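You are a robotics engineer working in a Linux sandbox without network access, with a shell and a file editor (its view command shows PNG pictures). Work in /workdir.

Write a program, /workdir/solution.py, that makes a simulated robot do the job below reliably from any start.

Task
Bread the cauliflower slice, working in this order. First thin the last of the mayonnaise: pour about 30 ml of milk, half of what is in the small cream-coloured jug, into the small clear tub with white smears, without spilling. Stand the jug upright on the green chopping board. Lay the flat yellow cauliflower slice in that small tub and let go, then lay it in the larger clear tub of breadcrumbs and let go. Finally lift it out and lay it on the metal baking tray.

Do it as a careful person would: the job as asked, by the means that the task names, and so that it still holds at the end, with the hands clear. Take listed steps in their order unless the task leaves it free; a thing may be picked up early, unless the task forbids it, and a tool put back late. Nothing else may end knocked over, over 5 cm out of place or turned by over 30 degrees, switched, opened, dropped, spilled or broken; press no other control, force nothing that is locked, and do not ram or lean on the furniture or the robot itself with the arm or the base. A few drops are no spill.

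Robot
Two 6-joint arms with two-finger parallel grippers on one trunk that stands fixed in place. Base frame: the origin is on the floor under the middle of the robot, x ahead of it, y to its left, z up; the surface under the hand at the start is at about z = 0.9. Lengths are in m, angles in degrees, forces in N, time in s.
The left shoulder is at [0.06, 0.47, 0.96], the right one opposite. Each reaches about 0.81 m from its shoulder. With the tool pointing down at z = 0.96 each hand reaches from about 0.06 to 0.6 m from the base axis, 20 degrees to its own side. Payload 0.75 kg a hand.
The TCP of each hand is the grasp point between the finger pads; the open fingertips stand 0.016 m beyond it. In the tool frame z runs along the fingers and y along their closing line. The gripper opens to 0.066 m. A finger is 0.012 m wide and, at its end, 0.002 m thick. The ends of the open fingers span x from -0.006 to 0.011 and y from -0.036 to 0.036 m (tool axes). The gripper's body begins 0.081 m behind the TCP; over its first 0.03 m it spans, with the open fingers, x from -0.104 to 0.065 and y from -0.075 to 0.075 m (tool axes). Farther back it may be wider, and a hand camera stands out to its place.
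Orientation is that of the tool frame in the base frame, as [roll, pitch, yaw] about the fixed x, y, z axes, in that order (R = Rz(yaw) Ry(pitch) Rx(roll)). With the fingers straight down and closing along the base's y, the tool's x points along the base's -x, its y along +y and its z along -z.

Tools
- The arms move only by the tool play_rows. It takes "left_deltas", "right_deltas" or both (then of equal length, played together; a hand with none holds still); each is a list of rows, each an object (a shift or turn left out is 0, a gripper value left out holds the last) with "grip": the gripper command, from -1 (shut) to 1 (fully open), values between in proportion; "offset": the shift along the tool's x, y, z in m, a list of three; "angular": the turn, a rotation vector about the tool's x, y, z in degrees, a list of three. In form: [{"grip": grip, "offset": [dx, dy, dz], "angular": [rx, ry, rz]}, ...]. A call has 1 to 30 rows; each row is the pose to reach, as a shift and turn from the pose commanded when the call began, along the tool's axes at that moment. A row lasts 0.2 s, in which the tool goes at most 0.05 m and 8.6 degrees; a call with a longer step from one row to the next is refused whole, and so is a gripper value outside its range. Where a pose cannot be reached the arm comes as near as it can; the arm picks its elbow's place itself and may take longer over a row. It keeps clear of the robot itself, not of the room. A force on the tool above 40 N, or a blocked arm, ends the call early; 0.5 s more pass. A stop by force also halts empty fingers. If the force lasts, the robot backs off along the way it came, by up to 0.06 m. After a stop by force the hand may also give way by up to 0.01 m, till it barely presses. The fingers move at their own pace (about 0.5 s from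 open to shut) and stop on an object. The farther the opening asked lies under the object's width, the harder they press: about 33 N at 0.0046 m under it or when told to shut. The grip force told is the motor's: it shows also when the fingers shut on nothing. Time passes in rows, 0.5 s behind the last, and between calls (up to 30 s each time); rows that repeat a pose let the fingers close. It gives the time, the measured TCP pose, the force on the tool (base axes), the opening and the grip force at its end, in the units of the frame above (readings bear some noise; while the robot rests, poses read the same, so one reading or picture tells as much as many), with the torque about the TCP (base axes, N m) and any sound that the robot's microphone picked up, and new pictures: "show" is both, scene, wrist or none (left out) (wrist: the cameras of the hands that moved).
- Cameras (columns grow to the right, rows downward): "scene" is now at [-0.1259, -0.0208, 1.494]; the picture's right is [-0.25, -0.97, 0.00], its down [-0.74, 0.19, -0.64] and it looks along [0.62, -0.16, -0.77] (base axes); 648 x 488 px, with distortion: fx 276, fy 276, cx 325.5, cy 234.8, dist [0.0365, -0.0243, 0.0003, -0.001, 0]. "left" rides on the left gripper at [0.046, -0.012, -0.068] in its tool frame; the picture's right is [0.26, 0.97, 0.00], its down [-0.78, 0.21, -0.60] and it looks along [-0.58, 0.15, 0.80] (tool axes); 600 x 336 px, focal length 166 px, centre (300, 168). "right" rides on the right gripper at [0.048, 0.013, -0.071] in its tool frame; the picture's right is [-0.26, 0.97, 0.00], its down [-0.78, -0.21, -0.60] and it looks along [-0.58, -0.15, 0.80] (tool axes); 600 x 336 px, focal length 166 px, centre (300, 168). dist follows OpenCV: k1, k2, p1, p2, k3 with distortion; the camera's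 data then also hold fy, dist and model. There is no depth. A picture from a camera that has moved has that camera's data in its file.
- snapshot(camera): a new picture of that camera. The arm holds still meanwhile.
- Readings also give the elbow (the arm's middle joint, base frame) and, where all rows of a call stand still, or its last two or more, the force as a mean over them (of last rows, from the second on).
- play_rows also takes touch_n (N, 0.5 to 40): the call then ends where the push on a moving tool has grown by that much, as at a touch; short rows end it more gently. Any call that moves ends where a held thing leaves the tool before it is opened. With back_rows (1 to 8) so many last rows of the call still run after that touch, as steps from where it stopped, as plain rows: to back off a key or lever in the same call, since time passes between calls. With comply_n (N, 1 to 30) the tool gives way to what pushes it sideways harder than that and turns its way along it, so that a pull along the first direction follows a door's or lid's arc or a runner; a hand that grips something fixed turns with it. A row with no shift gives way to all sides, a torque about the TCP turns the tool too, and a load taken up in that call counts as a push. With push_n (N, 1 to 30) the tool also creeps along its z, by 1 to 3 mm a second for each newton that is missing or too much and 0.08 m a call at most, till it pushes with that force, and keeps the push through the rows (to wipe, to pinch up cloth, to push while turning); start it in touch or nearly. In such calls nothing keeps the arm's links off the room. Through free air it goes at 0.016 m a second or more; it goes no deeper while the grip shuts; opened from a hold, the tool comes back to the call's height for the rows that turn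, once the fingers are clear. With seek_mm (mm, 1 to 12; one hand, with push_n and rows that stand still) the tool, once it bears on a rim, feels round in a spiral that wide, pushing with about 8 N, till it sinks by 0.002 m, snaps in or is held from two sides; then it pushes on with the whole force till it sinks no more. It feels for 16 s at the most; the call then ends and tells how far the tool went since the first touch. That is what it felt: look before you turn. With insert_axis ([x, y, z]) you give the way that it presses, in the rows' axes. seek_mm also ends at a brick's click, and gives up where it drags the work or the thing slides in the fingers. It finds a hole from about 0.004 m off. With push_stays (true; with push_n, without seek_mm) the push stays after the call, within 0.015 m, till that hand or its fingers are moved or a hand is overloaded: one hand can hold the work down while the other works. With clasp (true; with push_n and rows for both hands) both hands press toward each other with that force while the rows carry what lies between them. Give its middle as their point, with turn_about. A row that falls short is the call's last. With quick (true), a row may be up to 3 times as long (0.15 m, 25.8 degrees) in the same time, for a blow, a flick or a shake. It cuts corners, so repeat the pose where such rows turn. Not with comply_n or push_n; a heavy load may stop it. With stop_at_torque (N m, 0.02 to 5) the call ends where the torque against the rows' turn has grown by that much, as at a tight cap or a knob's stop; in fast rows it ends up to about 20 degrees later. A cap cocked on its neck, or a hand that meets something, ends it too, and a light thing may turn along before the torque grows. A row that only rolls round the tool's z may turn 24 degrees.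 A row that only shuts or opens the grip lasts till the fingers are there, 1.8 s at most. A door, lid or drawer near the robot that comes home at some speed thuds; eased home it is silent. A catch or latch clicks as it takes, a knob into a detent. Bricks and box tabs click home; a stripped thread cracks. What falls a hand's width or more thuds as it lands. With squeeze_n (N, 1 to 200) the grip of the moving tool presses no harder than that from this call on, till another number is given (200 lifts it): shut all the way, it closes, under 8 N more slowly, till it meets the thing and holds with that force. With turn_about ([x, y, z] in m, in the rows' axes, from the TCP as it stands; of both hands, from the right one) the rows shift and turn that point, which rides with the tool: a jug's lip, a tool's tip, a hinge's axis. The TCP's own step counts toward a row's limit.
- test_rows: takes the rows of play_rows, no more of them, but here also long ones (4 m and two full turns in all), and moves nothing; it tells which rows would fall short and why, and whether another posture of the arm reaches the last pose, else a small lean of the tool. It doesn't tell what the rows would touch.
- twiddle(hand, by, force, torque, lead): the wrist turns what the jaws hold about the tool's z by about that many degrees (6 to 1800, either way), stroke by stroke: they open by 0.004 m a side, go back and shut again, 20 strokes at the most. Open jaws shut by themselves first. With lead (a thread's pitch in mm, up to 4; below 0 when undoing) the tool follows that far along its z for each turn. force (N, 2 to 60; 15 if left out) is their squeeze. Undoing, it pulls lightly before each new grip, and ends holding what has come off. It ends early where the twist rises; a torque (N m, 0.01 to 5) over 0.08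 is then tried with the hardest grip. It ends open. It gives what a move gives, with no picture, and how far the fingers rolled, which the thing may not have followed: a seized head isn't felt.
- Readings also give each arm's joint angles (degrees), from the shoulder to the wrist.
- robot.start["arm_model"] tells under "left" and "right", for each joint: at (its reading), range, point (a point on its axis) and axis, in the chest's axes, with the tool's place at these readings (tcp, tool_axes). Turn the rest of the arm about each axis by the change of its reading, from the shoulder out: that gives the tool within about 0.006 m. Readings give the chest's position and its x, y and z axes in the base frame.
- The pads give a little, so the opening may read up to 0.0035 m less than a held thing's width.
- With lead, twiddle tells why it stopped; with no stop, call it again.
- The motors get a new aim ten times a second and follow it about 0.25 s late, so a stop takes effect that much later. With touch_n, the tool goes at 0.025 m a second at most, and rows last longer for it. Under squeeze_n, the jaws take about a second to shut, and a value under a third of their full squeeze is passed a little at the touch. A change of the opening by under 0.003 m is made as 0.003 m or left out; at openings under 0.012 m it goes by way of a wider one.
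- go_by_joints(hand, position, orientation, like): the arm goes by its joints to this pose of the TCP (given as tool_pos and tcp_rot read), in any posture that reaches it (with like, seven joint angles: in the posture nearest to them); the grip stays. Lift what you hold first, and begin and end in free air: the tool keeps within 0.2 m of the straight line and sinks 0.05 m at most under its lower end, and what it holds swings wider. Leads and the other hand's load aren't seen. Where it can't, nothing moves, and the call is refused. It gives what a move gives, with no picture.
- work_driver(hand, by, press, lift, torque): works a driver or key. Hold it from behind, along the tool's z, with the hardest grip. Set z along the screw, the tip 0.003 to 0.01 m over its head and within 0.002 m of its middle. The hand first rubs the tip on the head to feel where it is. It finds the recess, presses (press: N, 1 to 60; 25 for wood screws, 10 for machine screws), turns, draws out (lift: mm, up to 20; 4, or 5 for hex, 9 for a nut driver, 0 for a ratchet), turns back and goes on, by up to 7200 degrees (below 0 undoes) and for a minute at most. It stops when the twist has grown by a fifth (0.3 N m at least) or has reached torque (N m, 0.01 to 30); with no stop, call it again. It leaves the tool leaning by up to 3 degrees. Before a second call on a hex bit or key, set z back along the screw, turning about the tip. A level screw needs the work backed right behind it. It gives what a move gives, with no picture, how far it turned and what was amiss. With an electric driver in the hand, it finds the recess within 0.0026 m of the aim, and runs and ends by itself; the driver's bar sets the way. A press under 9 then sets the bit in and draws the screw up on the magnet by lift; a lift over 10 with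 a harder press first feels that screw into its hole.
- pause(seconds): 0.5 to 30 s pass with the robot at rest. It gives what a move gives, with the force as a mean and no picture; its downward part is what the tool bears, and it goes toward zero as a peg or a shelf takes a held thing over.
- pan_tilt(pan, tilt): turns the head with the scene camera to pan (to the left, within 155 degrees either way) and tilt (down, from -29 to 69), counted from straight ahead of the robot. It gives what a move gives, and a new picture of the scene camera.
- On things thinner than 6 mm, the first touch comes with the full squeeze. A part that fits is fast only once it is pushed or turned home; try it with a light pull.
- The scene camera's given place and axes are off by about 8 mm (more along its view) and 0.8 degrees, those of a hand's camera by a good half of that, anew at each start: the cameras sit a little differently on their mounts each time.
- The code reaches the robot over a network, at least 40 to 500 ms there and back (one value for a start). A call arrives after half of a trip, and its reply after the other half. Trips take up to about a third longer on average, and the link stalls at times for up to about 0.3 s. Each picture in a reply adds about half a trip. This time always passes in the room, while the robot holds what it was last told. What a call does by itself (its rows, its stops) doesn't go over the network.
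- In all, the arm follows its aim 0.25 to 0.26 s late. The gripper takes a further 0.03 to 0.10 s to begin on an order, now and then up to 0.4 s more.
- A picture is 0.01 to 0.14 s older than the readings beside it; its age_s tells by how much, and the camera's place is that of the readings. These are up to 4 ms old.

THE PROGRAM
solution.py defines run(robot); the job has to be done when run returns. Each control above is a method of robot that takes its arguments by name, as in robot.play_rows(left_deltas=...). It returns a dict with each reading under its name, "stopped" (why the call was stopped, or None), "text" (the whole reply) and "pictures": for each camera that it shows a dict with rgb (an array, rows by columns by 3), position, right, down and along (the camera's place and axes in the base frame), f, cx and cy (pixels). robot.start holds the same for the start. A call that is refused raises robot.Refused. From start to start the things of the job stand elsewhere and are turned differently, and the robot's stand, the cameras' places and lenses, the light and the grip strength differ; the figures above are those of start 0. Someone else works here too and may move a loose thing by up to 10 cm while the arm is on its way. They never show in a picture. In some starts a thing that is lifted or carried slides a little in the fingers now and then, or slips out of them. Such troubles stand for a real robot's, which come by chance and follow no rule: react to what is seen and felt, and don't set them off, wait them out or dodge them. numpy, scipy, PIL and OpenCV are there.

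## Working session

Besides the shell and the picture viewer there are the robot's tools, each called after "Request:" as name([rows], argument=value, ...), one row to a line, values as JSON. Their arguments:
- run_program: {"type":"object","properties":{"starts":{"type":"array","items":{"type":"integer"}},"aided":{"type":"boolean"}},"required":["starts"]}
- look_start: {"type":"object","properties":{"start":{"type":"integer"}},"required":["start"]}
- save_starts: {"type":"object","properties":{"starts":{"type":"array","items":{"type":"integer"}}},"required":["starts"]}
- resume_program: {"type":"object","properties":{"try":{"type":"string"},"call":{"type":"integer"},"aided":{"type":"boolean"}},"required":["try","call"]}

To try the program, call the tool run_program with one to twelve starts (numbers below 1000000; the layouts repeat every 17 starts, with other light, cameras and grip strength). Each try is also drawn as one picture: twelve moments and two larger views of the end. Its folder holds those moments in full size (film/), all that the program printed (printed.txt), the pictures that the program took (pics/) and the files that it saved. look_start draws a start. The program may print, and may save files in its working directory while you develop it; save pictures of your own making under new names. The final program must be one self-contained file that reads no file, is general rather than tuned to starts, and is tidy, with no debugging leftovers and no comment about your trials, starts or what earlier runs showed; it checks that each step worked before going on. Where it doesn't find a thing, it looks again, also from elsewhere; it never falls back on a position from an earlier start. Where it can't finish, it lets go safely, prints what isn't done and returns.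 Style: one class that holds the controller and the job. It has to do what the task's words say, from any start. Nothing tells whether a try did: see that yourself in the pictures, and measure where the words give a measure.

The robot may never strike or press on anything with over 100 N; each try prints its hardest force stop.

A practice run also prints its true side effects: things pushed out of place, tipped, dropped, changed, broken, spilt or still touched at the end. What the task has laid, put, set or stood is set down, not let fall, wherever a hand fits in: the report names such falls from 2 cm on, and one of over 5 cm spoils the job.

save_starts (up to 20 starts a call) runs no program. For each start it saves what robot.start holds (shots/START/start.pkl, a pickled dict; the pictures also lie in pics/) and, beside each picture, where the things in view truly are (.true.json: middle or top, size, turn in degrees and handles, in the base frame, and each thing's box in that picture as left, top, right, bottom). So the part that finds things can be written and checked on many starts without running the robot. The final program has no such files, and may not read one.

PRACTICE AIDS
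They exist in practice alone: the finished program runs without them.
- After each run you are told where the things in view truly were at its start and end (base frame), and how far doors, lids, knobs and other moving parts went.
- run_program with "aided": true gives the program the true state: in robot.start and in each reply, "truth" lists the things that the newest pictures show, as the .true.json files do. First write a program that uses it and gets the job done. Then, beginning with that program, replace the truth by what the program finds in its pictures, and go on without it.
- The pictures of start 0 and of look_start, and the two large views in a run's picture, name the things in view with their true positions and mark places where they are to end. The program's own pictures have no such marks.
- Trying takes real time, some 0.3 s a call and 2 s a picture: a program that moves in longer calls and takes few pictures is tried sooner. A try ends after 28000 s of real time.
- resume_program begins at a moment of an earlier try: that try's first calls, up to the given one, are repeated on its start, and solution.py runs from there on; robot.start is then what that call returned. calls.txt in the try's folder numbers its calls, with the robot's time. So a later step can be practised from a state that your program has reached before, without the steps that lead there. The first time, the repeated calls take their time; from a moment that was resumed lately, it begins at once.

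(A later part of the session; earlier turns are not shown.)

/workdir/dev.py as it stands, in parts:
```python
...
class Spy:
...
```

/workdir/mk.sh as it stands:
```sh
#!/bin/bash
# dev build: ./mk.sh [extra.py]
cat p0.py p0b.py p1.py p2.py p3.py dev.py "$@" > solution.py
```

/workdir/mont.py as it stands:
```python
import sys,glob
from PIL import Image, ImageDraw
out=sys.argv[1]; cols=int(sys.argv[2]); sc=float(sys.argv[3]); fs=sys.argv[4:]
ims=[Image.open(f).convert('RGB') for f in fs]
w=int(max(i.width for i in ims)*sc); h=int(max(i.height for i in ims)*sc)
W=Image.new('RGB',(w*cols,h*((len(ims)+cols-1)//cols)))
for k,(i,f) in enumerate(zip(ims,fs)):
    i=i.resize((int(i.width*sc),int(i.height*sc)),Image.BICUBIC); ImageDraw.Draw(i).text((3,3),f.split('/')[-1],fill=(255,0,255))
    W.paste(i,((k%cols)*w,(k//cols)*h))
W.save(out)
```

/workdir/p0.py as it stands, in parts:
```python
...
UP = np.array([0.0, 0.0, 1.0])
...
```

Request:
run_program(starts=[50,48,44,59,47,43], aided=true)

```text
start 50: the program ran to its end; ended at 181 s after 126 calls; force stops 0; side effects: none; picture: runs/022_start50/film.png
truly, at the start (base frame, m): milk jug middle [0.518, -0.09, 0.95], turned 0.0 degrees; mayonnaise tub middle [0.376, -0.236, 0.92], turned -10.0 degrees; chopping board top [0.403, 0.25, 0.907], turned 99.0 degrees; narrow cauliflower slice middle [0.388, -0.055, 0.908], turned -74.0 degrees; mayo tub top [0.376, -0.236, 0.904], turned -10.0 degrees; crumb tub top [0.354, -0.568, 0.904], turned -91.0 degrees; tray top [0.67, -0.3, 0.904], turned -90.0 degrees; chopping board middle [0.403, 0.25, 0.903], turned 99.0 degrees; crumb tub middle [0.354, -0.568, 0.926], turned -91.0 degrees; baking tray middle [0.67, -0.3, 0.909], turned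 -90.0 degrees; top right drawer unit drawer middle [0.459, -0.45, 0.781], slid to 0.0 (shut 0.0, open 0.475)
truly, at the end (base frame, m): milk jug middle [0.527, -0.107, 0.95], turned 7.0 degrees; mayonnaise tub middle [0.376, -0.236, 0.92], turned -10.0 degrees; chopping board top [0.403, 0.25, 0.907], turned 99.0 degrees; narrow cauliflower slice middle [0.388, -0.055, 0.908], turned -74.0 degrees; mayo tub top [0.376, -0.236, 0.904], turned -10.0 degrees; baking tray middle [0.67, -0.3, 0.909], turned -90.0 degrees; herb jar middle [0.73, 0.0, 0.967], turned -90.0 degrees; herb jar lid middle [0.73, 0.0, 1.028], turned -90.0 degrees; topping canister lid middle [0.827, 0.028, 1.011], turned -70.0 degrees; grated topping canister middle [0.827, 0.028, 0.956], turned -70.0 degrees; jar of pasta sauce middle [0.87, -0.29, 0.979], turned -80.0 degrees; breadcrumb canister lid middle [0.9, -0.18, 1.019], turned -100.0 degrees; breadcrumb canister middle [0.9, -0.18, 0.96], turned -100.0 degrees; lid middle [0.87, -0.29, 1.054], turned -80.0 degrees; top right drawer unit drawer middle [0.459, -0.45, 0.781], slid to 0.0 (shut 0.0, open 0.475); spare lid middle [0.85, 0.105, 0.906], turned -90.0 degrees
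truly, parts that move: top right drawer unit drawer slides from 0 (shut) to 475 (open) mm: 0 at the start, 0 to 0 on the way, 0 at the end

start 48: the program ran to its end; ended at 170 s after 107 calls; force stops 0; side effects: none; picture: runs/022_start48/film.png
truly, at the start (base frame, m): milk jug middle [0.518, -0.04, 0.95], turned 0.0 degrees; mayonnaise tub middle [0.42, -0.17, 0.92], turned -90.0 degrees; chopping board top [0.464, 0.231, 0.907], turned 8.0 degrees; narrow cauliflower slice middle [0.311, -0.012, 0.908], turned -153.0 degrees; mayo tub top [0.42, -0.17, 0.904], turned -90.0 degrees; crumb tub top [0.35, -0.386, 0.904], turned -74.0 degrees; tray top [0.67, -0.25, 0.904], turned -90.0 degrees; crumb tub middle [0.35, -0.386, 0.926], turned -74.0 degrees; chopping board middle [0.464, 0.231, 0.903], turned 8.0 degrees; baking tray middle [0.67, -0.25, 0.909], turned -90.0 degrees; top right drawer unit drawer middle [0.459, -0.4, 0.781], slid to 0.0 (shut 0.0, open 0.475)
truly, at the end (base frame, m): milk jug middle [0.524, -0.05, 0.95], turned -2.0 degrees; mayonnaise tub middle [0.42, -0.17, 0.92], turned -90.0 degrees; chopping board top [0.464, 0.231, 0.907], turned 8.0 degrees; narrow cauliflower slice middle [0.311, -0.012, 0.908], turned -153.0 degrees; mayo tub top [0.42, -0.17, 0.904], turned -90.0 degrees; crumb tub top [0.35, -0.386, 0.904], turned -74.0 degrees; baking tray middle [0.67, -0.25, 0.909], turned -90.0 degrees; herb jar lid middle [0.73, 0.05, 1.028], turned -90.0 degrees; herb jar middle [0.73, 0.05, 0.967], turned -90.0 degrees; topping canister lid middle [0.827, 0.078, 1.011], turned -70.0 degrees; grated topping canister middle [0.827, 0.078, 0.956], turned -70.0 degrees; jar of pasta sauce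 middle [0.87, -0.24, 0.979], turned -80.0 degrees; breadcrumb canister lid middle [0.9, -0.13, 1.019], turned -100.0 degrees; lid middle [0.87, -0.24, 1.054], turned -80.0 degrees; breadcrumb canister middle [0.9, -0.13, 0.96], turned -100.0 degrees; crumb tub middle [0.35, -0.386, 0.926], turned -74.0 degrees
truly, parts that move: top right drawer unit drawer slides from 0 (shut) to 475 (open) mm: 0 at the start, 0 to 0 on the way, 0 at the end; kitchen scale tare button slides from 0 (shut) to 2 (open) mm: -0 at the start, -0 to -0 on the way, -0 at the end

start 44: the program ran to its end; ended at 181 s after 101 calls; force stops 0; side effects: none; picture: runs/022_start44/film.png
truly, at the start (base frame, m): milk jug middle [0.518, -0.09, 0.95], turned 0.0 degrees; mayonnaise tub middle [0.313, -0.229, 0.92], turned 95.0 degrees; chopping board top [0.466, 0.17, 0.907], turned 6.0 degrees; narrow cauliflower slice middle [0.344, -0.036, 0.908], turned 127.0 degrees; mayo tub top [0.313, -0.229, 0.904], turned 95.0 degrees; crumb tub top [0.329, -0.487, 0.904], turned 114.0 degrees; tray top [0.67, -0.3, 0.904], turned -90.0 degrees; crumb tub middle [0.329, -0.487, 0.926], turned 114.0 degrees; chopping board middle [0.466, 0.17, 0.903], turned 6.0 degrees; top right drawer unit drawer middle [0.459, -0.45, 0.781], slid to 0.0 (shut 0.0, open 0.475); baking tray middle [0.67, -0.3, 0.909], turned -90.0 degrees
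truly, at the end (base frame, m): milk jug middle [0.516, -0.099, 0.95], turned 10.0 degrees; mayonnaise tub middle [0.313, -0.229, 0.92], turned 95.0 degrees; chopping board top [0.466, 0.17, 0.907], turned 6.0 degrees; narrow cauliflower slice middle [0.344, -0.036, 0.908], turned 127.0 degrees; mayo tub top [0.313, -0.229, 0.904], turned 95.0 degrees; crumb tub top [0.329, -0.487, 0.904], turned 114.0 degrees; tray top [0.67, -0.3, 0.904], turned -90.0 degrees; baking tray middle [0.67, -0.3, 0.909], turned -90.0 degrees; herb jar lid middle [0.73, 0.0, 1.028], turned -90.0 degrees; herb jar middle [0.73, 0.0, 0.967], turned -90.0 degrees; topping canister lid middle [0.827, 0.028, 1.011], turned -70.0 degrees; grated topping canister middle [0.827, 0.028, 0.956], turned -70.0 degrees; breadcrumb canister lid middle [0.9, -0.18, 1.019], turned -100.0 degrees; jar of pasta sauce middle [0.87, -0.29, 0.979], turned -80.0 degrees; breadcrumb canister middle [0.9, -0.18, 0.96], turned -100.0 degrees; lid middle [0.87, -0.29, 1.054], turned -80.0 degrees
truly, parts that move: top right drawer unit drawer slides from 0 (shut) to 475 (open) mm: 0 at the start, 0 to 0 on the way, 0 at the end

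start 59: the program crashed; ended at 69 s after 31 calls; force stops 0; side effects: milk jug is still touched; picture: runs/022_start59/film.png
truly, at the start (base frame, m): milk jug middle [0.568, -0.09, 0.95], turned 0.0 degrees; mayonnaise tub middle [0.496, -0.221, 0.92], turned -180.0 degrees; chopping board top [0.438, 0.248, 0.907], turned -155.0 degrees; narrow cauliflower slice middle [0.33, -0.052, 0.908], turned -93.0 degrees; mayo tub top [0.496, -0.221, 0.904], turned -180.0 degrees; crumb tub top [0.402, -0.524, 0.904], turned -94.0 degrees; tray top [0.72, -0.3, 0.904], turned -90.0 degrees; crumb tub middle [0.402, -0.524, 0.926], turned -94.0 degrees; chopping board middle [0.438, 0.248, 0.903], turned -155.0 degrees
truly, at the end (base frame, m): milk jug middle [0.554, -0.104, 1.009], turned -5.0 degrees; mayonnaise tub middle [0.496, -0.221, 0.92], turned -180.0 degrees; chopping board top [0.438, 0.248, 0.907], turned -155.0 degrees; narrow cauliflower slice middle [0.33, -0.052, 0.908], turned -93.0 degrees; mayo tub top [0.496, -0.221, 0.904], turned -180.0 degrees; crumb tub top [0.402, -0.524, 0.904], turned -94.0 degrees; tray top [0.72, -0.3, 0.904], turned -90.0 degrees; herb jar lid middle [0.78, 0.0, 1.028], turned -90.0 degrees; herb jar middle [0.78, 0.0, 0.967], turned -90.0 degrees; baking tray middle [0.72, -0.3, 0.909], turned -90.0 degrees; topping canister lid middle [0.877, 0.028, 1.011], turned -70.0 degrees; grated topping canister middle [0.877, 0.028, 0.956], turned -70.0 degrees; breadcrumb canister lid middle [0.95, -0.18, 1.019], turned -100.0 degrees; breadcrumb canister middle [0.95, -0.18, 0.96], turned -100.0 degrees; lid middle [0.92, -0.29, 1.054], turned -80.0 degrees; jar of pasta sauce middle [0.92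, -0.29, 0.979], turned -80.0 degrees
truly, parts that move: kitchen scale tare button slides from 0 (shut) to 2 (open) mm: -0 at the start, -0 to -0 on the way, -0 at the end; top right drawer unit drawer slides from 0 (shut) to 475 (open) mm: 0 at the start, 0 to 0 on the way, 0 at the end
Traceback (most recent call last):
  File "solution.py", line 1283, in run
    c.set_jug_down(jug[:3],COUNTER)
    ~~~~~~~~~~~~~~^^^^^^^^^^^^^^^^^
  File "solution.py", line 1035, in set_jug_down
    self.move((p + 0.025 * UP, R), step=0.008, within=0.003)
    ~~~~~~~~~^^^^^^^^^^^^^^^^^^^^^^^^^^^^^^^^^^^^^^^^^^^^^^^
  File "solution.py", line 630, in move
    raise RuntimeError("a place that the arm needs is out of its reach")
RuntimeError: a place that the arm needs is out of its reach

start 47: the program crashed; ended at 137 s after 86 calls; force stops 0; side effects: milk jug tipped; milk jug is still touched; something was spilt; picture: runs/022_start47/film.png
truly, at the start (base frame, m): milk jug middle [0.518, -0.04, 0.95], turned 0.0 degrees; mayonnaise tub middle [0.405, -0.182, 0.92], turned -4.0 degrees; chopping board top [0.358, 0.309, 0.907], turned -176.0 degrees; narrow cauliflower slice middle [0.39, -0.009, 0.908], turned -106.0 degrees; mayo tub top [0.405, -0.182, 0.904], turned -4.0 degrees; crumb tub top [0.342, -0.428, 0.904], turned 54.0 degrees; tray top [0.67, -0.25, 0.904], turned -90.0 degrees; chopping board middle [0.358, 0.309, 0.903], turned -176.0 degrees; crumb tub middle [0.342, -0.428, 0.926], turned 54.0 degrees; baking tray middle [0.67, -0.25, 0.909], turned -90.0 degrees
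truly, at the end (base frame, m): milk jug middle [0.565, -0.025, 0.968], turned -74.0 degrees; mayonnaise tub middle [0.405, -0.182, 0.92], turned -4.0 degrees; chopping board top [0.358, 0.309, 0.907], turned -176.0 degrees; narrow cauliflower slice middle [0.39, -0.009, 0.908], turned -106.0 degrees; mayo tub top [0.405, -0.182, 0.904], turned -4.0 degrees; crumb tub top [0.342, -0.428, 0.904], turned 54.0 degrees; tray top [0.67, -0.25, 0.904], turned -90.0 degrees; herb jar lid middle [0.73, 0.05, 1.028], turned -90.0 degrees; herb jar middle [0.73, 0.05, 0.967], turned -90.0 degrees; baking tray middle [0.67, -0.25, 0.909], turned -90.0 degrees; topping canister lid middle [0.827, 0.079, 1.011], turned -70.0 degrees; grated topping canister middle [0.827, 0.079, 0.956], turned -70.0 degrees; breadcrumb canister lid middle [0.9, -0.13, 1.019], turned -100.0 degrees; breadcrumb canister middle [0.9, -0.13, 0.96], turned -100.0 degrees; lid middle [0.87, -0.24, 1.054], turned -80.0 degrees; spare lid middle [0.85, 0.156, 0.906], turned -90.0 degrees
truly, parts that move: kitchen scale tare button slides from 0 (shut) to 2 (open) mm: -0 at the start, -0 to -0 on the way, -0 at the end; top right drawer unit drawer slides from 0 (shut) to 475 (open) mm: 0 at the start, 0 to 0 on the way, 0 at the end
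Traceback (most recent call last):
  File "solution.py", line 1279, in run
    c.measure_held_jug(sag=4)
    ~~~~~~~~~~~~~~~~~~^^^^^^^
  File "solution.py", line 908, in measure_held_jug
    raise RuntimeError("it is unclear how the jug lies in the fingers")
RuntimeError: it is unclear how the jug lies in the fingers

start 43: the program crashed; ended at 72 s after 30 calls; force stops 0; side effects: milk jug tipped; spilled 5 ml or g; milk jug is still touched; something was spilt; picture: runs/022_start43/film.png
truly, at the start (base frame, m): milk jug middle [0.518, -0.14, 0.95], turned 0.0 degrees; mayonnaise tub middle [0.424, -0.279, 0.92], turned 173.0 degrees; chopping board top [0.488, 0.159, 0.907], turned 2.0 degrees; narrow cauliflower slice middle [0.283, -0.084, 0.908], turned -25.0 degrees; mayo tub top [0.424, -0.279, 0.904], turned 173.0 degrees; crumb tub top [0.332, -0.525, 0.904], turned 173.0 degrees; tray top [0.67, -0.35, 0.904], turned -90.0 degrees; crumb tub middle [0.332, -0.525, 0.926], turned 173.0 degrees; top right drawer unit drawer middle [0.459, -0.5, 0.781], slid to 0.0 (shut 0.0, open 0.475); baking tray middle [0.67, -0.35, 0.909], turned -90.0 degrees; chopping board middle [0.488, 0.159, 0.903], turned 2.0 degrees
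truly, at the end (base frame, m): milk jug middle [0.574, -0.123, 0.97], turned -92.0 degrees; mayonnaise tub middle [0.424, -0.279, 0.92], turned 173.0 degrees; chopping board top [0.488, 0.159, 0.907], turned 2.0 degrees; narrow cauliflower slice middle [0.283, -0.084, 0.908], turned -25.0 degrees; mayo tub top [0.424, -0.279, 0.904], turned 173.0 degrees; crumb tub top [0.332, -0.525, 0.904], turned 173.0 degrees; tray top [0.67, -0.35, 0.904], turned -90.0 degrees; herb jar lid middle [0.73, -0.05, 1.028], turned -90.0 degrees; herb jar middle [0.73, -0.05, 0.967], turned -90.0 degrees; baking tray middle [0.67, -0.35, 0.909], turned -90.0 degrees; topping canister lid middle [0.827, -0.021, 1.011], turned -70.0 degrees; grated topping canister middle [0.827, -0.021, 0.956], turned -70.0 degrees; chopping board middle [0.488, 0.159, 0.903], turned 2.0 degrees; breadcrumb canister lid middle [0.9, -0.23, 1.019], turned -100.0 degrees; breadcrumb canister middle [0.9, -0.23, 0.96], turned -100.0 degrees; spare lid middle [0.85, 0.056, 0.906], turned -90.0 degrees
truly, parts that move: top right drawer unit drawer slides from 0 (shut) to 475 (open) mm: 0 at the start, 0 to 0 on the way, 0 at the end; kitchen scale tare button slides from 0 (shut) to 2 (open) mm: -0 at the start, -0 to -0 on the way, -0 at the end
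Traceback (most recent call last):
  File "solution.py", line 1279, in run
    c.measure_held_jug(sag=4)
    ~~~~~~~~~~~~~~~~~~^^^^^^^
  File "solution.py", line 908, in measure_held_jug
    raise RuntimeError("it is unclear how the jug lies in the fingers")
RuntimeError: it is unclear how the jug lies in the fingers
```

```bash
cd /workdir; for d in runs/022_*; do echo $d; grep RES $d/log.txt | cut -d' ' -f3-; done; awk '/DZ/{n++} n>=1&&n<=2' runs/022_start50/log.txt | grep -E "it|settled|grip|DZ" | head -40 | cut -c1-150
```

```text
runs/022_start43
runs/022_start44
0 [-0.2 -1.5 -0.5] 0.0124 0.0092 [ -8.7 -11.5  -3.8] 13
0.002 [-0.  -0.4  0.5] 0.011 0.0092 [-8.9 -9.3 -3.8] 12
0.004 [0.2 0.3 2.4] 0.0108 0.0099 [-5.5 -2.7 -3.5] 6
-0.002 [-0.8 -0.7 -3.1] 0.0131 0.0092 [ -7.8 -14.5  -4.8] 16
runs/022_start47
0 [-1.3 -0.3 -0.6] 0.0116 0.0096 [-9.5 -6.8 -2.3] 12
0.002 [-1.  -0.4 -0.2] 0.0116 0.0086 [-15.4 -11.5  -2.4] 19
runs/022_start48
0 [-0.3  0.1 -1.4] 0.0123 0.0092 [-8.7 -7.  -3.4] 14
0.002 [-0.4 -0.4  1.5] 0.0121 0.0095 [-8.2 -8.1 -1.5] 11
0.004 [0.9 0.7 3.6] 0.011 0.0092 [-9.9 -3.9 -2.3] 11
-0.002 [-0.5 -0.2 -4.2] 0.0154 no lift
runs/022_start50
0 [ 1.  -0.1  0.1] 0.0112 0.0103 [-3.2 -6.  -2.1] 7
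0.002 [-0.8  0.7  0.8] 0.0108 0.0089 [-11.3  -7.5  -2.9] 13
0.004 [-0.4 -0.6  3.7] 0.0112 0.0097 [-7.1 -6.1  6.5] 9
-0.002 [-1.9 -0.9 -2.9] 0.0116 0.0093 [-8.6 -8.8 -3.7] 14
runs/022_start59
0 [ 1.2 -2.  -1.5] 0.0106 0.0096 [-9.  -5.7 -6.4] 10
52.2 DZ 0
54.1   it [ 0.2  -0.24  0.41  0.42  0.31  0.59] [-0.3   0.47  0.8  -0.42 -0.31 -0.59] [ 1.  1. -1.] [ 1.2 -1.8 -1.1]
54.1 settled 0 [ 1.2 -1.8 -1.1]
56.2   it [ 0.09  0.38 -0.74  0.19  0.04  0.87] [-0.19  0.    1.75 -0.18 -0.04 -0.87] [ 1.  1. -1.] [-1.7 -1.8 -1.1]
57.0   it [ 0.02 -0.06  0.17  0.1  -0.11  0.44] [-0.12  0.07  1.57 -0.1   0.11 -0.44] [ 1.  1. -1.] [ 1.  -0.1  0.1]
57.0 settled 1 [ 1.  -0.1  0.1]
58.6 grip 0.0112
67.3   it [-0.09 -0.32  0.53  0.9  -0.39  0.42] [ 0.18  0.53  1.33 -0.91  0.39 -0.42] [-1.  1. -1.] [ 2.   0.1 -2.9]
67.3 settled 0 [ 2.   0.1 -2.9]
77.8 DZ 0.002
79.7   it [0.16 0.11 1.01 0.35 0.19 0.29] [-0.26  0.35  0.85 -0.35 -0.19 -0.29] [ 1.  1. -1.] [ 2.9 -1.   6.4]
80.5   it [ 0.04 -0.17  0.98  0.54  0.2  -0.01] [-0.14  0.63 -0.74 -0.55 -0.2   0.01] [1. 1. 1.] [ 2.1 -0.2  2.6]
81.2   it [ 0.02 -0.26 -0.07  0.5   0.2  -0.3 ] [-0.12  0.72 -0.67 -0.5  -0.2   0.3 ] [1. 1. 1.] [-0.9 -0.9 -4.5]
82.0   it [ 0.04 -0.2  -0.65  0.49  0.18 -0.16] [-0.14  2.72 -0.1  -0.49 -0.18  0.16] [ 1. -1.  1.] [-2.4 -1.5 -7.2]
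82.8   it [ 0.04 -0.14 -0.01  0.33  0.23  0.09] [-0.14  2.67  1.08 -0.33 -0.23 -0.09] [ 1. -1. -1.] [-0.7 -0.7 -2.4]
83.6   it [ 0.   -0.06  0.46  0.32  0.11  0.1 ] [-0.1   2.73  0.61 -0.32 -0.11 -0.1 ] [ 1. -1. -1.] [0.8 0.  1.3]
84.4   it [ 0.01 -0.11  0.64  0.41  0.25 -0.05] [-0.11  2.78 -0.41 -0.41 -0.25  0.05] [ 1. -1.  1.] [ 0.8 -0.   1.6]
85.2   it [ 0.04 -0.03  0.16  0.47  0.19 -0.09] [-0.15  2.7  -0.57 -0.47 -0.19  0.09] [ 1. -1.  1.] [-0.1 -0.8 -0.6]
85.2 settled 7 [-0.1 -0.8 -0.6]
87.2   it [-0.   -0.02  1.    0.79  0.3  -0.07] [-0.1   0.46  0.47 -0.79 -0.3   0.07] [ 1.  1. -1.] [1.3 0.1 3.9]
88.0   it [-0.12  0.    0.22  0.47  0.01 -0.11] [ 0.02  0.44  0.02 -0.47 -0.01  0.11] [1. 1. 1.] [-0.4  0.7  0.1]
88.8   it [-0.11 -0.01 -0.69 -0.02 -0.13  0.31] [ 0.01  0.44  0.72  0.02  0.13 -0.31] [1. 1. 1.] [-2.2  0.2 -4.4]
89.6   it [-0.12  0.04 -0.47 -0.04 -0.27  0.24] [ 0.02  0.4   1.13  0.04  0.27 -0.24] [ 1.  1. -1.] [-1.1  0.5 -2.5]
90.4   it [-0.1  -0.1  -0.05  0.01 -0.09  0.21] [ 0.    0.54  1.17 -0.01  0.09 -0.21] [ 1.  1. -1.] [-0.5  0.8 -1.4]
91.2   it [-0.09 -0.04  0.05 -0.02 -0.05  0.28] [-0.01  2.65  1.07  0.02  0.05 -0.28] [ 1. -1. -1.] [-0.3  0.9 -0. ]
91.2 settled 5 [-0.3  0.9 -0. ]
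92.0   it [-0.13  0.13  0.    0.26 -0.24  0.24] [ 0.11  2.88  1.07 -0.26  0.24 -0.24] [ 1. -1. -1.] [-0.1  0.7  0.6]
92.8   it [-0.11  0.13  0.06  0.31 -0.21  0.14] [ 0.1   0.72  1.01 -0.31  0.21 -0.14] [ 1.  1. -1.] [0.  0.6 0.8]
93.5   it [-0.09  0.14  0.35  0.44 -0.14  0.07] [ 0.07  0.58  0.72 -0.44  0.14 -0.07] [ 1.  1. -1.] [0.7 0.5 2.4]
94.3   it [-0.08  0.12  0.35  0.42 -0.1  -0.1 ] [ 0.07  0.6  -0.12 -0.42  0.1   0.1 ] [1. 1. 1.] [0.6 0.5 2.2]
95.1   it [-0.08  0.04  0.23  0.4  -0.15 -0.04] [ 0.07  0.67 -0.34 -0.4   0.15  0.04] [1. 1. 1.] [0.5 0.4 0.7]
95.9   it [-0.09 -0.1  -0.4   0.44 -0.05  0.01] [ 0.07  0.81  0.06 -0.44  0.04 -0.01] [1. 1. 1.] [-1.7 -0.3 -4.8]
96.7   it [-0.11 -0.05 -0.03  0.2  -0.02  0.06] [ 0.1   0.76  0.69 -0.2   0.02 -0.06] [ 1.  1. -1.] [-0.8  0.7 -1.2]
96.7 settled 6 [-0.8  0.7 -1.2]
98.3 grip 0.0108
106.8   it [ 0.02 -0.28 -0.41  1.36 -0.5  -0.01] [ 0.08  0.74  0.24 -1.36  0.5   0.01] [-1.  1.  1.] [ 0.5 -1.6 -9.9]
107.6   it [ 0.04 -0.35  0.07  1.15 -0.29  0.12] [ 0.06  3.2   0.52 -1.15  0.29 -0.12] [-1. -1. -1.] [ 1.  -1.3 -7.1]
108.4   it [ 0.06 -0.31  0.36  1.18 -0.23  0.02] [ 0.04  3.51  0.23 -1.18  0.23 -0.02] [-1. -1. -1.] [ 1.5 -1.3 -5. ]
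108.4 settled 2 [ 1.5 -1.3 -5. ]
```

```bash
cd /workdir; awk '/DZ/{n++} n>=1' runs/022_start43/log.txt | cut -c1-150; grep " jug \[" runs/022_start43/log.txt | grep -v TRUE; echo; awk '/DZ/{n++} n>=3' runs/022_start47/log.txt | grep -v "  it" | cut -c1-150; python mont.py v/a.png 2 1.2 $(ls runs/022_start43/pics/*_right.png | tail -2) $(ls runs/022_start47/pics/*_right.png | tail -2)
```

```text
57.6 DZ 0
59.9   it [ 0.06 -0.14  0.27  0.52  0.18  0.26] [-0.16  0.39  0.67 -0.52 -0.18 -0.26] [ 1.  1. -1.] [ 0.2 -1.  -1.3]
59.9 settled 0 [ 0.2 -1.  -1.3]
62.2   it [ 0.07  0.29 -0.25  0.8   0.04  0.06] [-0.17  0.05  1.06 -0.8  -0.04 -0.06] [ 1.  1. -1.] [-0.9 -1.9 -0.7]
63.3   it [ 0.06 -0.07  0.19  0.73  0.01 -0.07] [-0.16  0.12  0.87 -0.73 -0.01  0.08] [ 1.  1. -1.] [ 0.5 -1.4 -1.6]
63.3 settled 1 [ 0.5 -1.4 -1.6]
65.1 grip 0.011
      TRUE milk jug [0.519, -0.141, 0.964] -3.0 5 [0.908, 1.02]
      TRUE milk jug [0.573, -0.123, 0.968] -92.0 59 [0.89, 1.045]
70.8 held [-3.   7.  -5.1] [ 0.2 -4.7 -8.1] 0.45
70.8 held [-8.3 -0.6 -9.3] [-6.3  6.4 -4.9] 0.45
70.8 held [-20.6   7.8  21.4] [-10.  -34.9  13.8] 0.49
32.4 see jug [  0.504  -0.135 182.373] 0.88
43.2 see jug [ 0.505 -0.134  0.932] 0.85
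55.1 jug [ 0.5044 -0.1359  0.3878 -0.001 ] 0.73
57.6 jug [ 0.5043 -0.1358  1.9389 -0.0007] 0.69

120.2 DZ 0.004
123.0 settled 1 [ 1.1 -0.5 -1.1]
125.1 settled 0 [-0.6 -1.   0.4]
130.7 settled 6 [-0.7 -1.1 -0.6]
132.3 grip 0.0109
      TRUE milk jug [0.522, -0.051, 0.958] 1.0 8 [0.901, 1.015]
      TRUE milk jug [0.565, -0.025, 0.965] -74.0 55 [0.887, 1.043]
      TRUE milk jug [0.565, -0.025, 0.968] -74.0 55 [0.891, 1.046]
137.2 held [-2.9 -2.  -4.3] [-7.9 -4.6 -4.2] 0.45
137.2 held [-8.6 12.2 -4.8] [-6.6 -2.   7.3] 0.44
137.2 held [-22.3  -6.6  -5.6] [ -4.2  17.5 -11. ] 0.45
```

View /workdir/v/a.png

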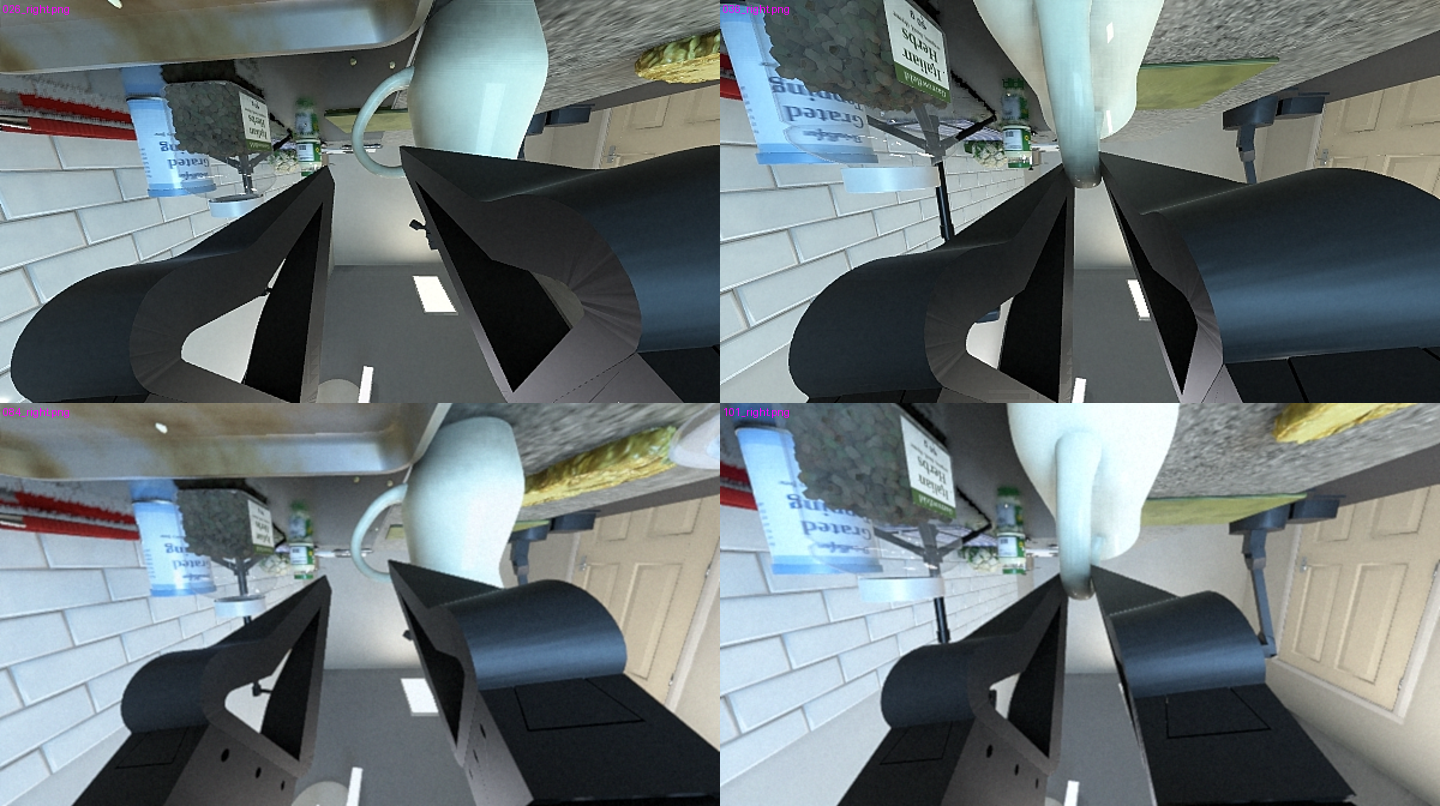

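```bash
cd /workdir; tail -8 runs/022_start43/calls.txt; cat > x10.py <<'EOF'

def run(robot):
    r=Spy(robot); now=robot.start
    for k in range(16):
        R=Rotation.from_euler("xyz", now["right_tcp_rot"], degrees=True).as_matrix()
        d=R.T@UP*0.004
        now=r.play_rows(right_deltas=[{"offset":(d/2).tolist()},{"offset":d.tolist()}],show="wrist")
        t=[t for t in now['truth'] if t['name']=='milk jug']
        print(k,now['clock'],now['right_tool_pos'],now['right_opening'],now['right_grip_force'],now['right_ft_force'],now['right_torque'],t and (t[0]['centre'],t[0]['yaw'],t[0]['tilt']),now['stopped'])
EOF
./mk.sh x10.py
```

```text
23 62.2 s play_rows
24 63.3 s play_rows
25 65.1 s play_rows
26 66.6 s play_rows
27 68.5 s play_rows
28 70.8 s pause
29 71.1 s snapshot
30 71.5 s snapshot
```

Request:
resume_program(try="022_start43", call=26, aided=true)

```text
start 43: the program ran to its end; ended at 90 s after 16 calls; force stops 0; side effects: milk jug tipped; spilled 57 ml or g; something was spilt; picture: runs/023_start43/film.png
truly, at the start (base frame, m): milk jug middle [0.518, -0.14, 0.95], turned 0.0 degrees; mayonnaise tub middle [0.424, -0.279, 0.92], turned 173.0 degrees; chopping board top [0.488, 0.159, 0.907], turned 2.0 degrees; narrow cauliflower slice middle [0.283, -0.084, 0.908], turned -25.0 degrees; mayo tub top [0.424, -0.279, 0.904], turned 173.0 degrees; crumb tub top [0.332, -0.525, 0.904], turned 173.0 degrees; tray top [0.67, -0.35, 0.904], turned -90.0 degrees; crumb tub middle [0.332, -0.525, 0.926], turned 173.0 degrees; top right drawer unit drawer middle [0.459, -0.5, 0.781], slid to 0.0 (shut 0.0, open 0.475); baking tray middle [0.67, -0.35, 0.909], turned -90.0 degrees; chopping board middle [0.488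, 0.159, 0.903], turned 2.0 degrees
truly, at the end (base frame, m): milk jug middle [0.587, -0.118, 0.93], turned -42.0 degrees; mayonnaise tub middle [0.424, -0.279, 0.92], turned 173.0 degrees; chopping board top [0.488, 0.159, 0.907], turned 2.0 degrees; narrow cauliflower slice middle [0.283, -0.084, 0.908], turned -25.0 degrees; mayo tub top [0.424, -0.279, 0.904], turned 173.0 degrees; crumb tub top [0.332, -0.525, 0.904], turned 173.0 degrees; tray top [0.67, -0.35, 0.904], turned -90.0 degrees; herb jar lid middle [0.73, -0.05, 1.028], turned -90.0 degrees; herb jar middle [0.73, -0.05, 0.967], turned -90.0 degrees; baking tray middle [0.67, -0.35, 0.909], turned -90.0 degrees; topping canister lid middle [0.827, -0.021, 1.011], turned -70.0 degrees; grated topping canister middle [0.827, -0.021, 0.956], turned -70.0 degrees; chopping board middle [0.488, 0.159, 0.903], turned 2.0 degrees; breadcrumb canister lid middle [0.9, -0.23, 1.019], turned -100.0 degrees; breadcrumb canister middle [0.9, -0.23, 0.96], turned -100.0 degrees; spare lid middle [0.85, 0.056, 0.906], turned -90.0 degrees
truly, parts that move: top right drawer unit drawer slides from 0 (shut) to 475 (open) mm: 0 at the start, 0 to 0 on the way, 0 at the end
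0 67.8 [0.5763, -0.1305, 0.9783] 0.01 23.1 [-0.3, 1.2, -11.8] [0.12, -0.34, -0.3] ([0.519, -0.142, 0.969], -3.0, 6) None
1 69.3 [0.5763, -0.1307, 0.981] 0.01 23.3 [0.4, 1.8, -12.0] [0.1, -0.34, -0.32] ([0.519, -0.142, 0.971], -3.0, 6) None
2 70.7 [0.5773, -0.1305, 0.9859] 0.01 23.2 [0.8, 1.6, -11.1] [0.16, -0.36, -0.34] ([0.52, -0.142, 0.976], -3.0, 6) None
3 72.0 [0.577, -0.1309, 0.9915] 0.01 22.7 [4.8, 2.3, -10.4] [0.15, -0.37, -0.26] ([0.519, -0.142, 0.982], -2.0, 6) None
4 73.5 [0.5771, -0.131, 0.994] 0.01 23.2 [0.8, 2.1, -12.1] [0.16, -0.36, -0.3] ([0.519, -0.142, 0.984], -3.0, 6) None
5 74.9 [0.5775, -0.131, 0.9969] 0.01 23.4 [-0.2, 1.9, -11.5] [0.14, -0.4, -0.3] ([0.52, -0.142, 0.987], -3.0, 6) None
6 77.0 [0.5767, -0.1306, 1.0092] 0.0 17.7 [-8.9, -1.9, -1.6] [0.0, -0.18, -0.3] ([0.587, -0.118, 0.93], -42.0, 96) stopped in row 2 (right hand): the held thing left the tool; the commanded pose is now the measured one
7 78.4 [0.5766, -0.1307, 1.0099] 0.0 18.0 [-7.2, -1.8, -2.9] [0.08, -0.01, -0.11] ([0.587, -0.118, 0.93], -42.0, 96) None
8 79.8 [0.5767, -0.1309, 1.0103] 0.0 18.3 [-11.4, -3.0, -4.2] [0.13, -0.14, -0.3] ([0.587, -0.118, 0.93], -42.0, 96) None
9 81.2 [0.5767, -0.1311, 1.0121] 0.0 18.3 [-10.4, -3.0, -5.3] [0.1, -0.14, -0.32] ([0.587, -0.118, 0.93], -42.0, 96) None
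10 82.5 [0.5774, -0.1309, 1.0161] 0.0 17.7 [-9.8, -2.0, -4.9] [0.14, -0.15, -0.28] ([0.587, -0.118, 0.93], -42.0, 96) None
11 83.9 [0.5773, -0.1308, 1.0182] 0.0 18.2 [-7.5, -3.3, -6.4] [0.09, -0.14, -0.3] ([0.587, -0.118, 0.93], -42.0, 96) None
12 85.3 [0.5777, -0.131, 1.0197] 0.0 17.7 [-5.6, -1.9, -7.1] [0.13, -0.11, -0.28] ([0.587, -0.118, 0.93], -42.0, 96) None
13 86.7 [0.5774, -0.1309, 1.0226] 0.0 17.7 [-5.7, -1.1, -6.6] [0.13, -0.18, -0.28] ([0.587, -0.118, 0.93], -42.0, 96) None
14 88.1 [0.5779, -0.1306, 1.0255] 0.0 18.0 [-4.5, -1.7, -7.5] [0.15, -0.16, -0.3] ([0.587, -0.118, 0.93], -42.0, 96) None
15 89.5 [0.5783, -0.1305, 1.0298] 0.0 18.0 [-4.2, -1.8, -7.5] [0.11, -0.14, -0.26] ([0.587, -0.118, 0.93], -42.0, 96) None
```

```bash
cd /workdir && cat mk.sh && wc -l p0.py p0b.py p1.py p2.py p3.py dev.py && ls runs | tail -30
```

```text
#!/bin/bash
# dev build: ./mk.sh [extra.py]
cat p0.py p0b.py p1.py p2.py p3.py dev.py "$@" > solution.py
  357 p0.py
  155 p0b.py
  324 p1.py
  205 p2.py
  183 p3.py
   31 dev.py
 1255 total
017_start35
017_start36
017_start37
018_start38
019_start40
019_start42
019_start44
019_start47
019_start49
019_start54
020_start47
021_start39
021_start41
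021_start43
021_start44
021_start45
021_start46
021_start48
021_start50
021_start51
021_start52
021_start53
021_start59
022_start43
022_start44
022_start47
022_start48
022_start50
022_start59
023_start43
```

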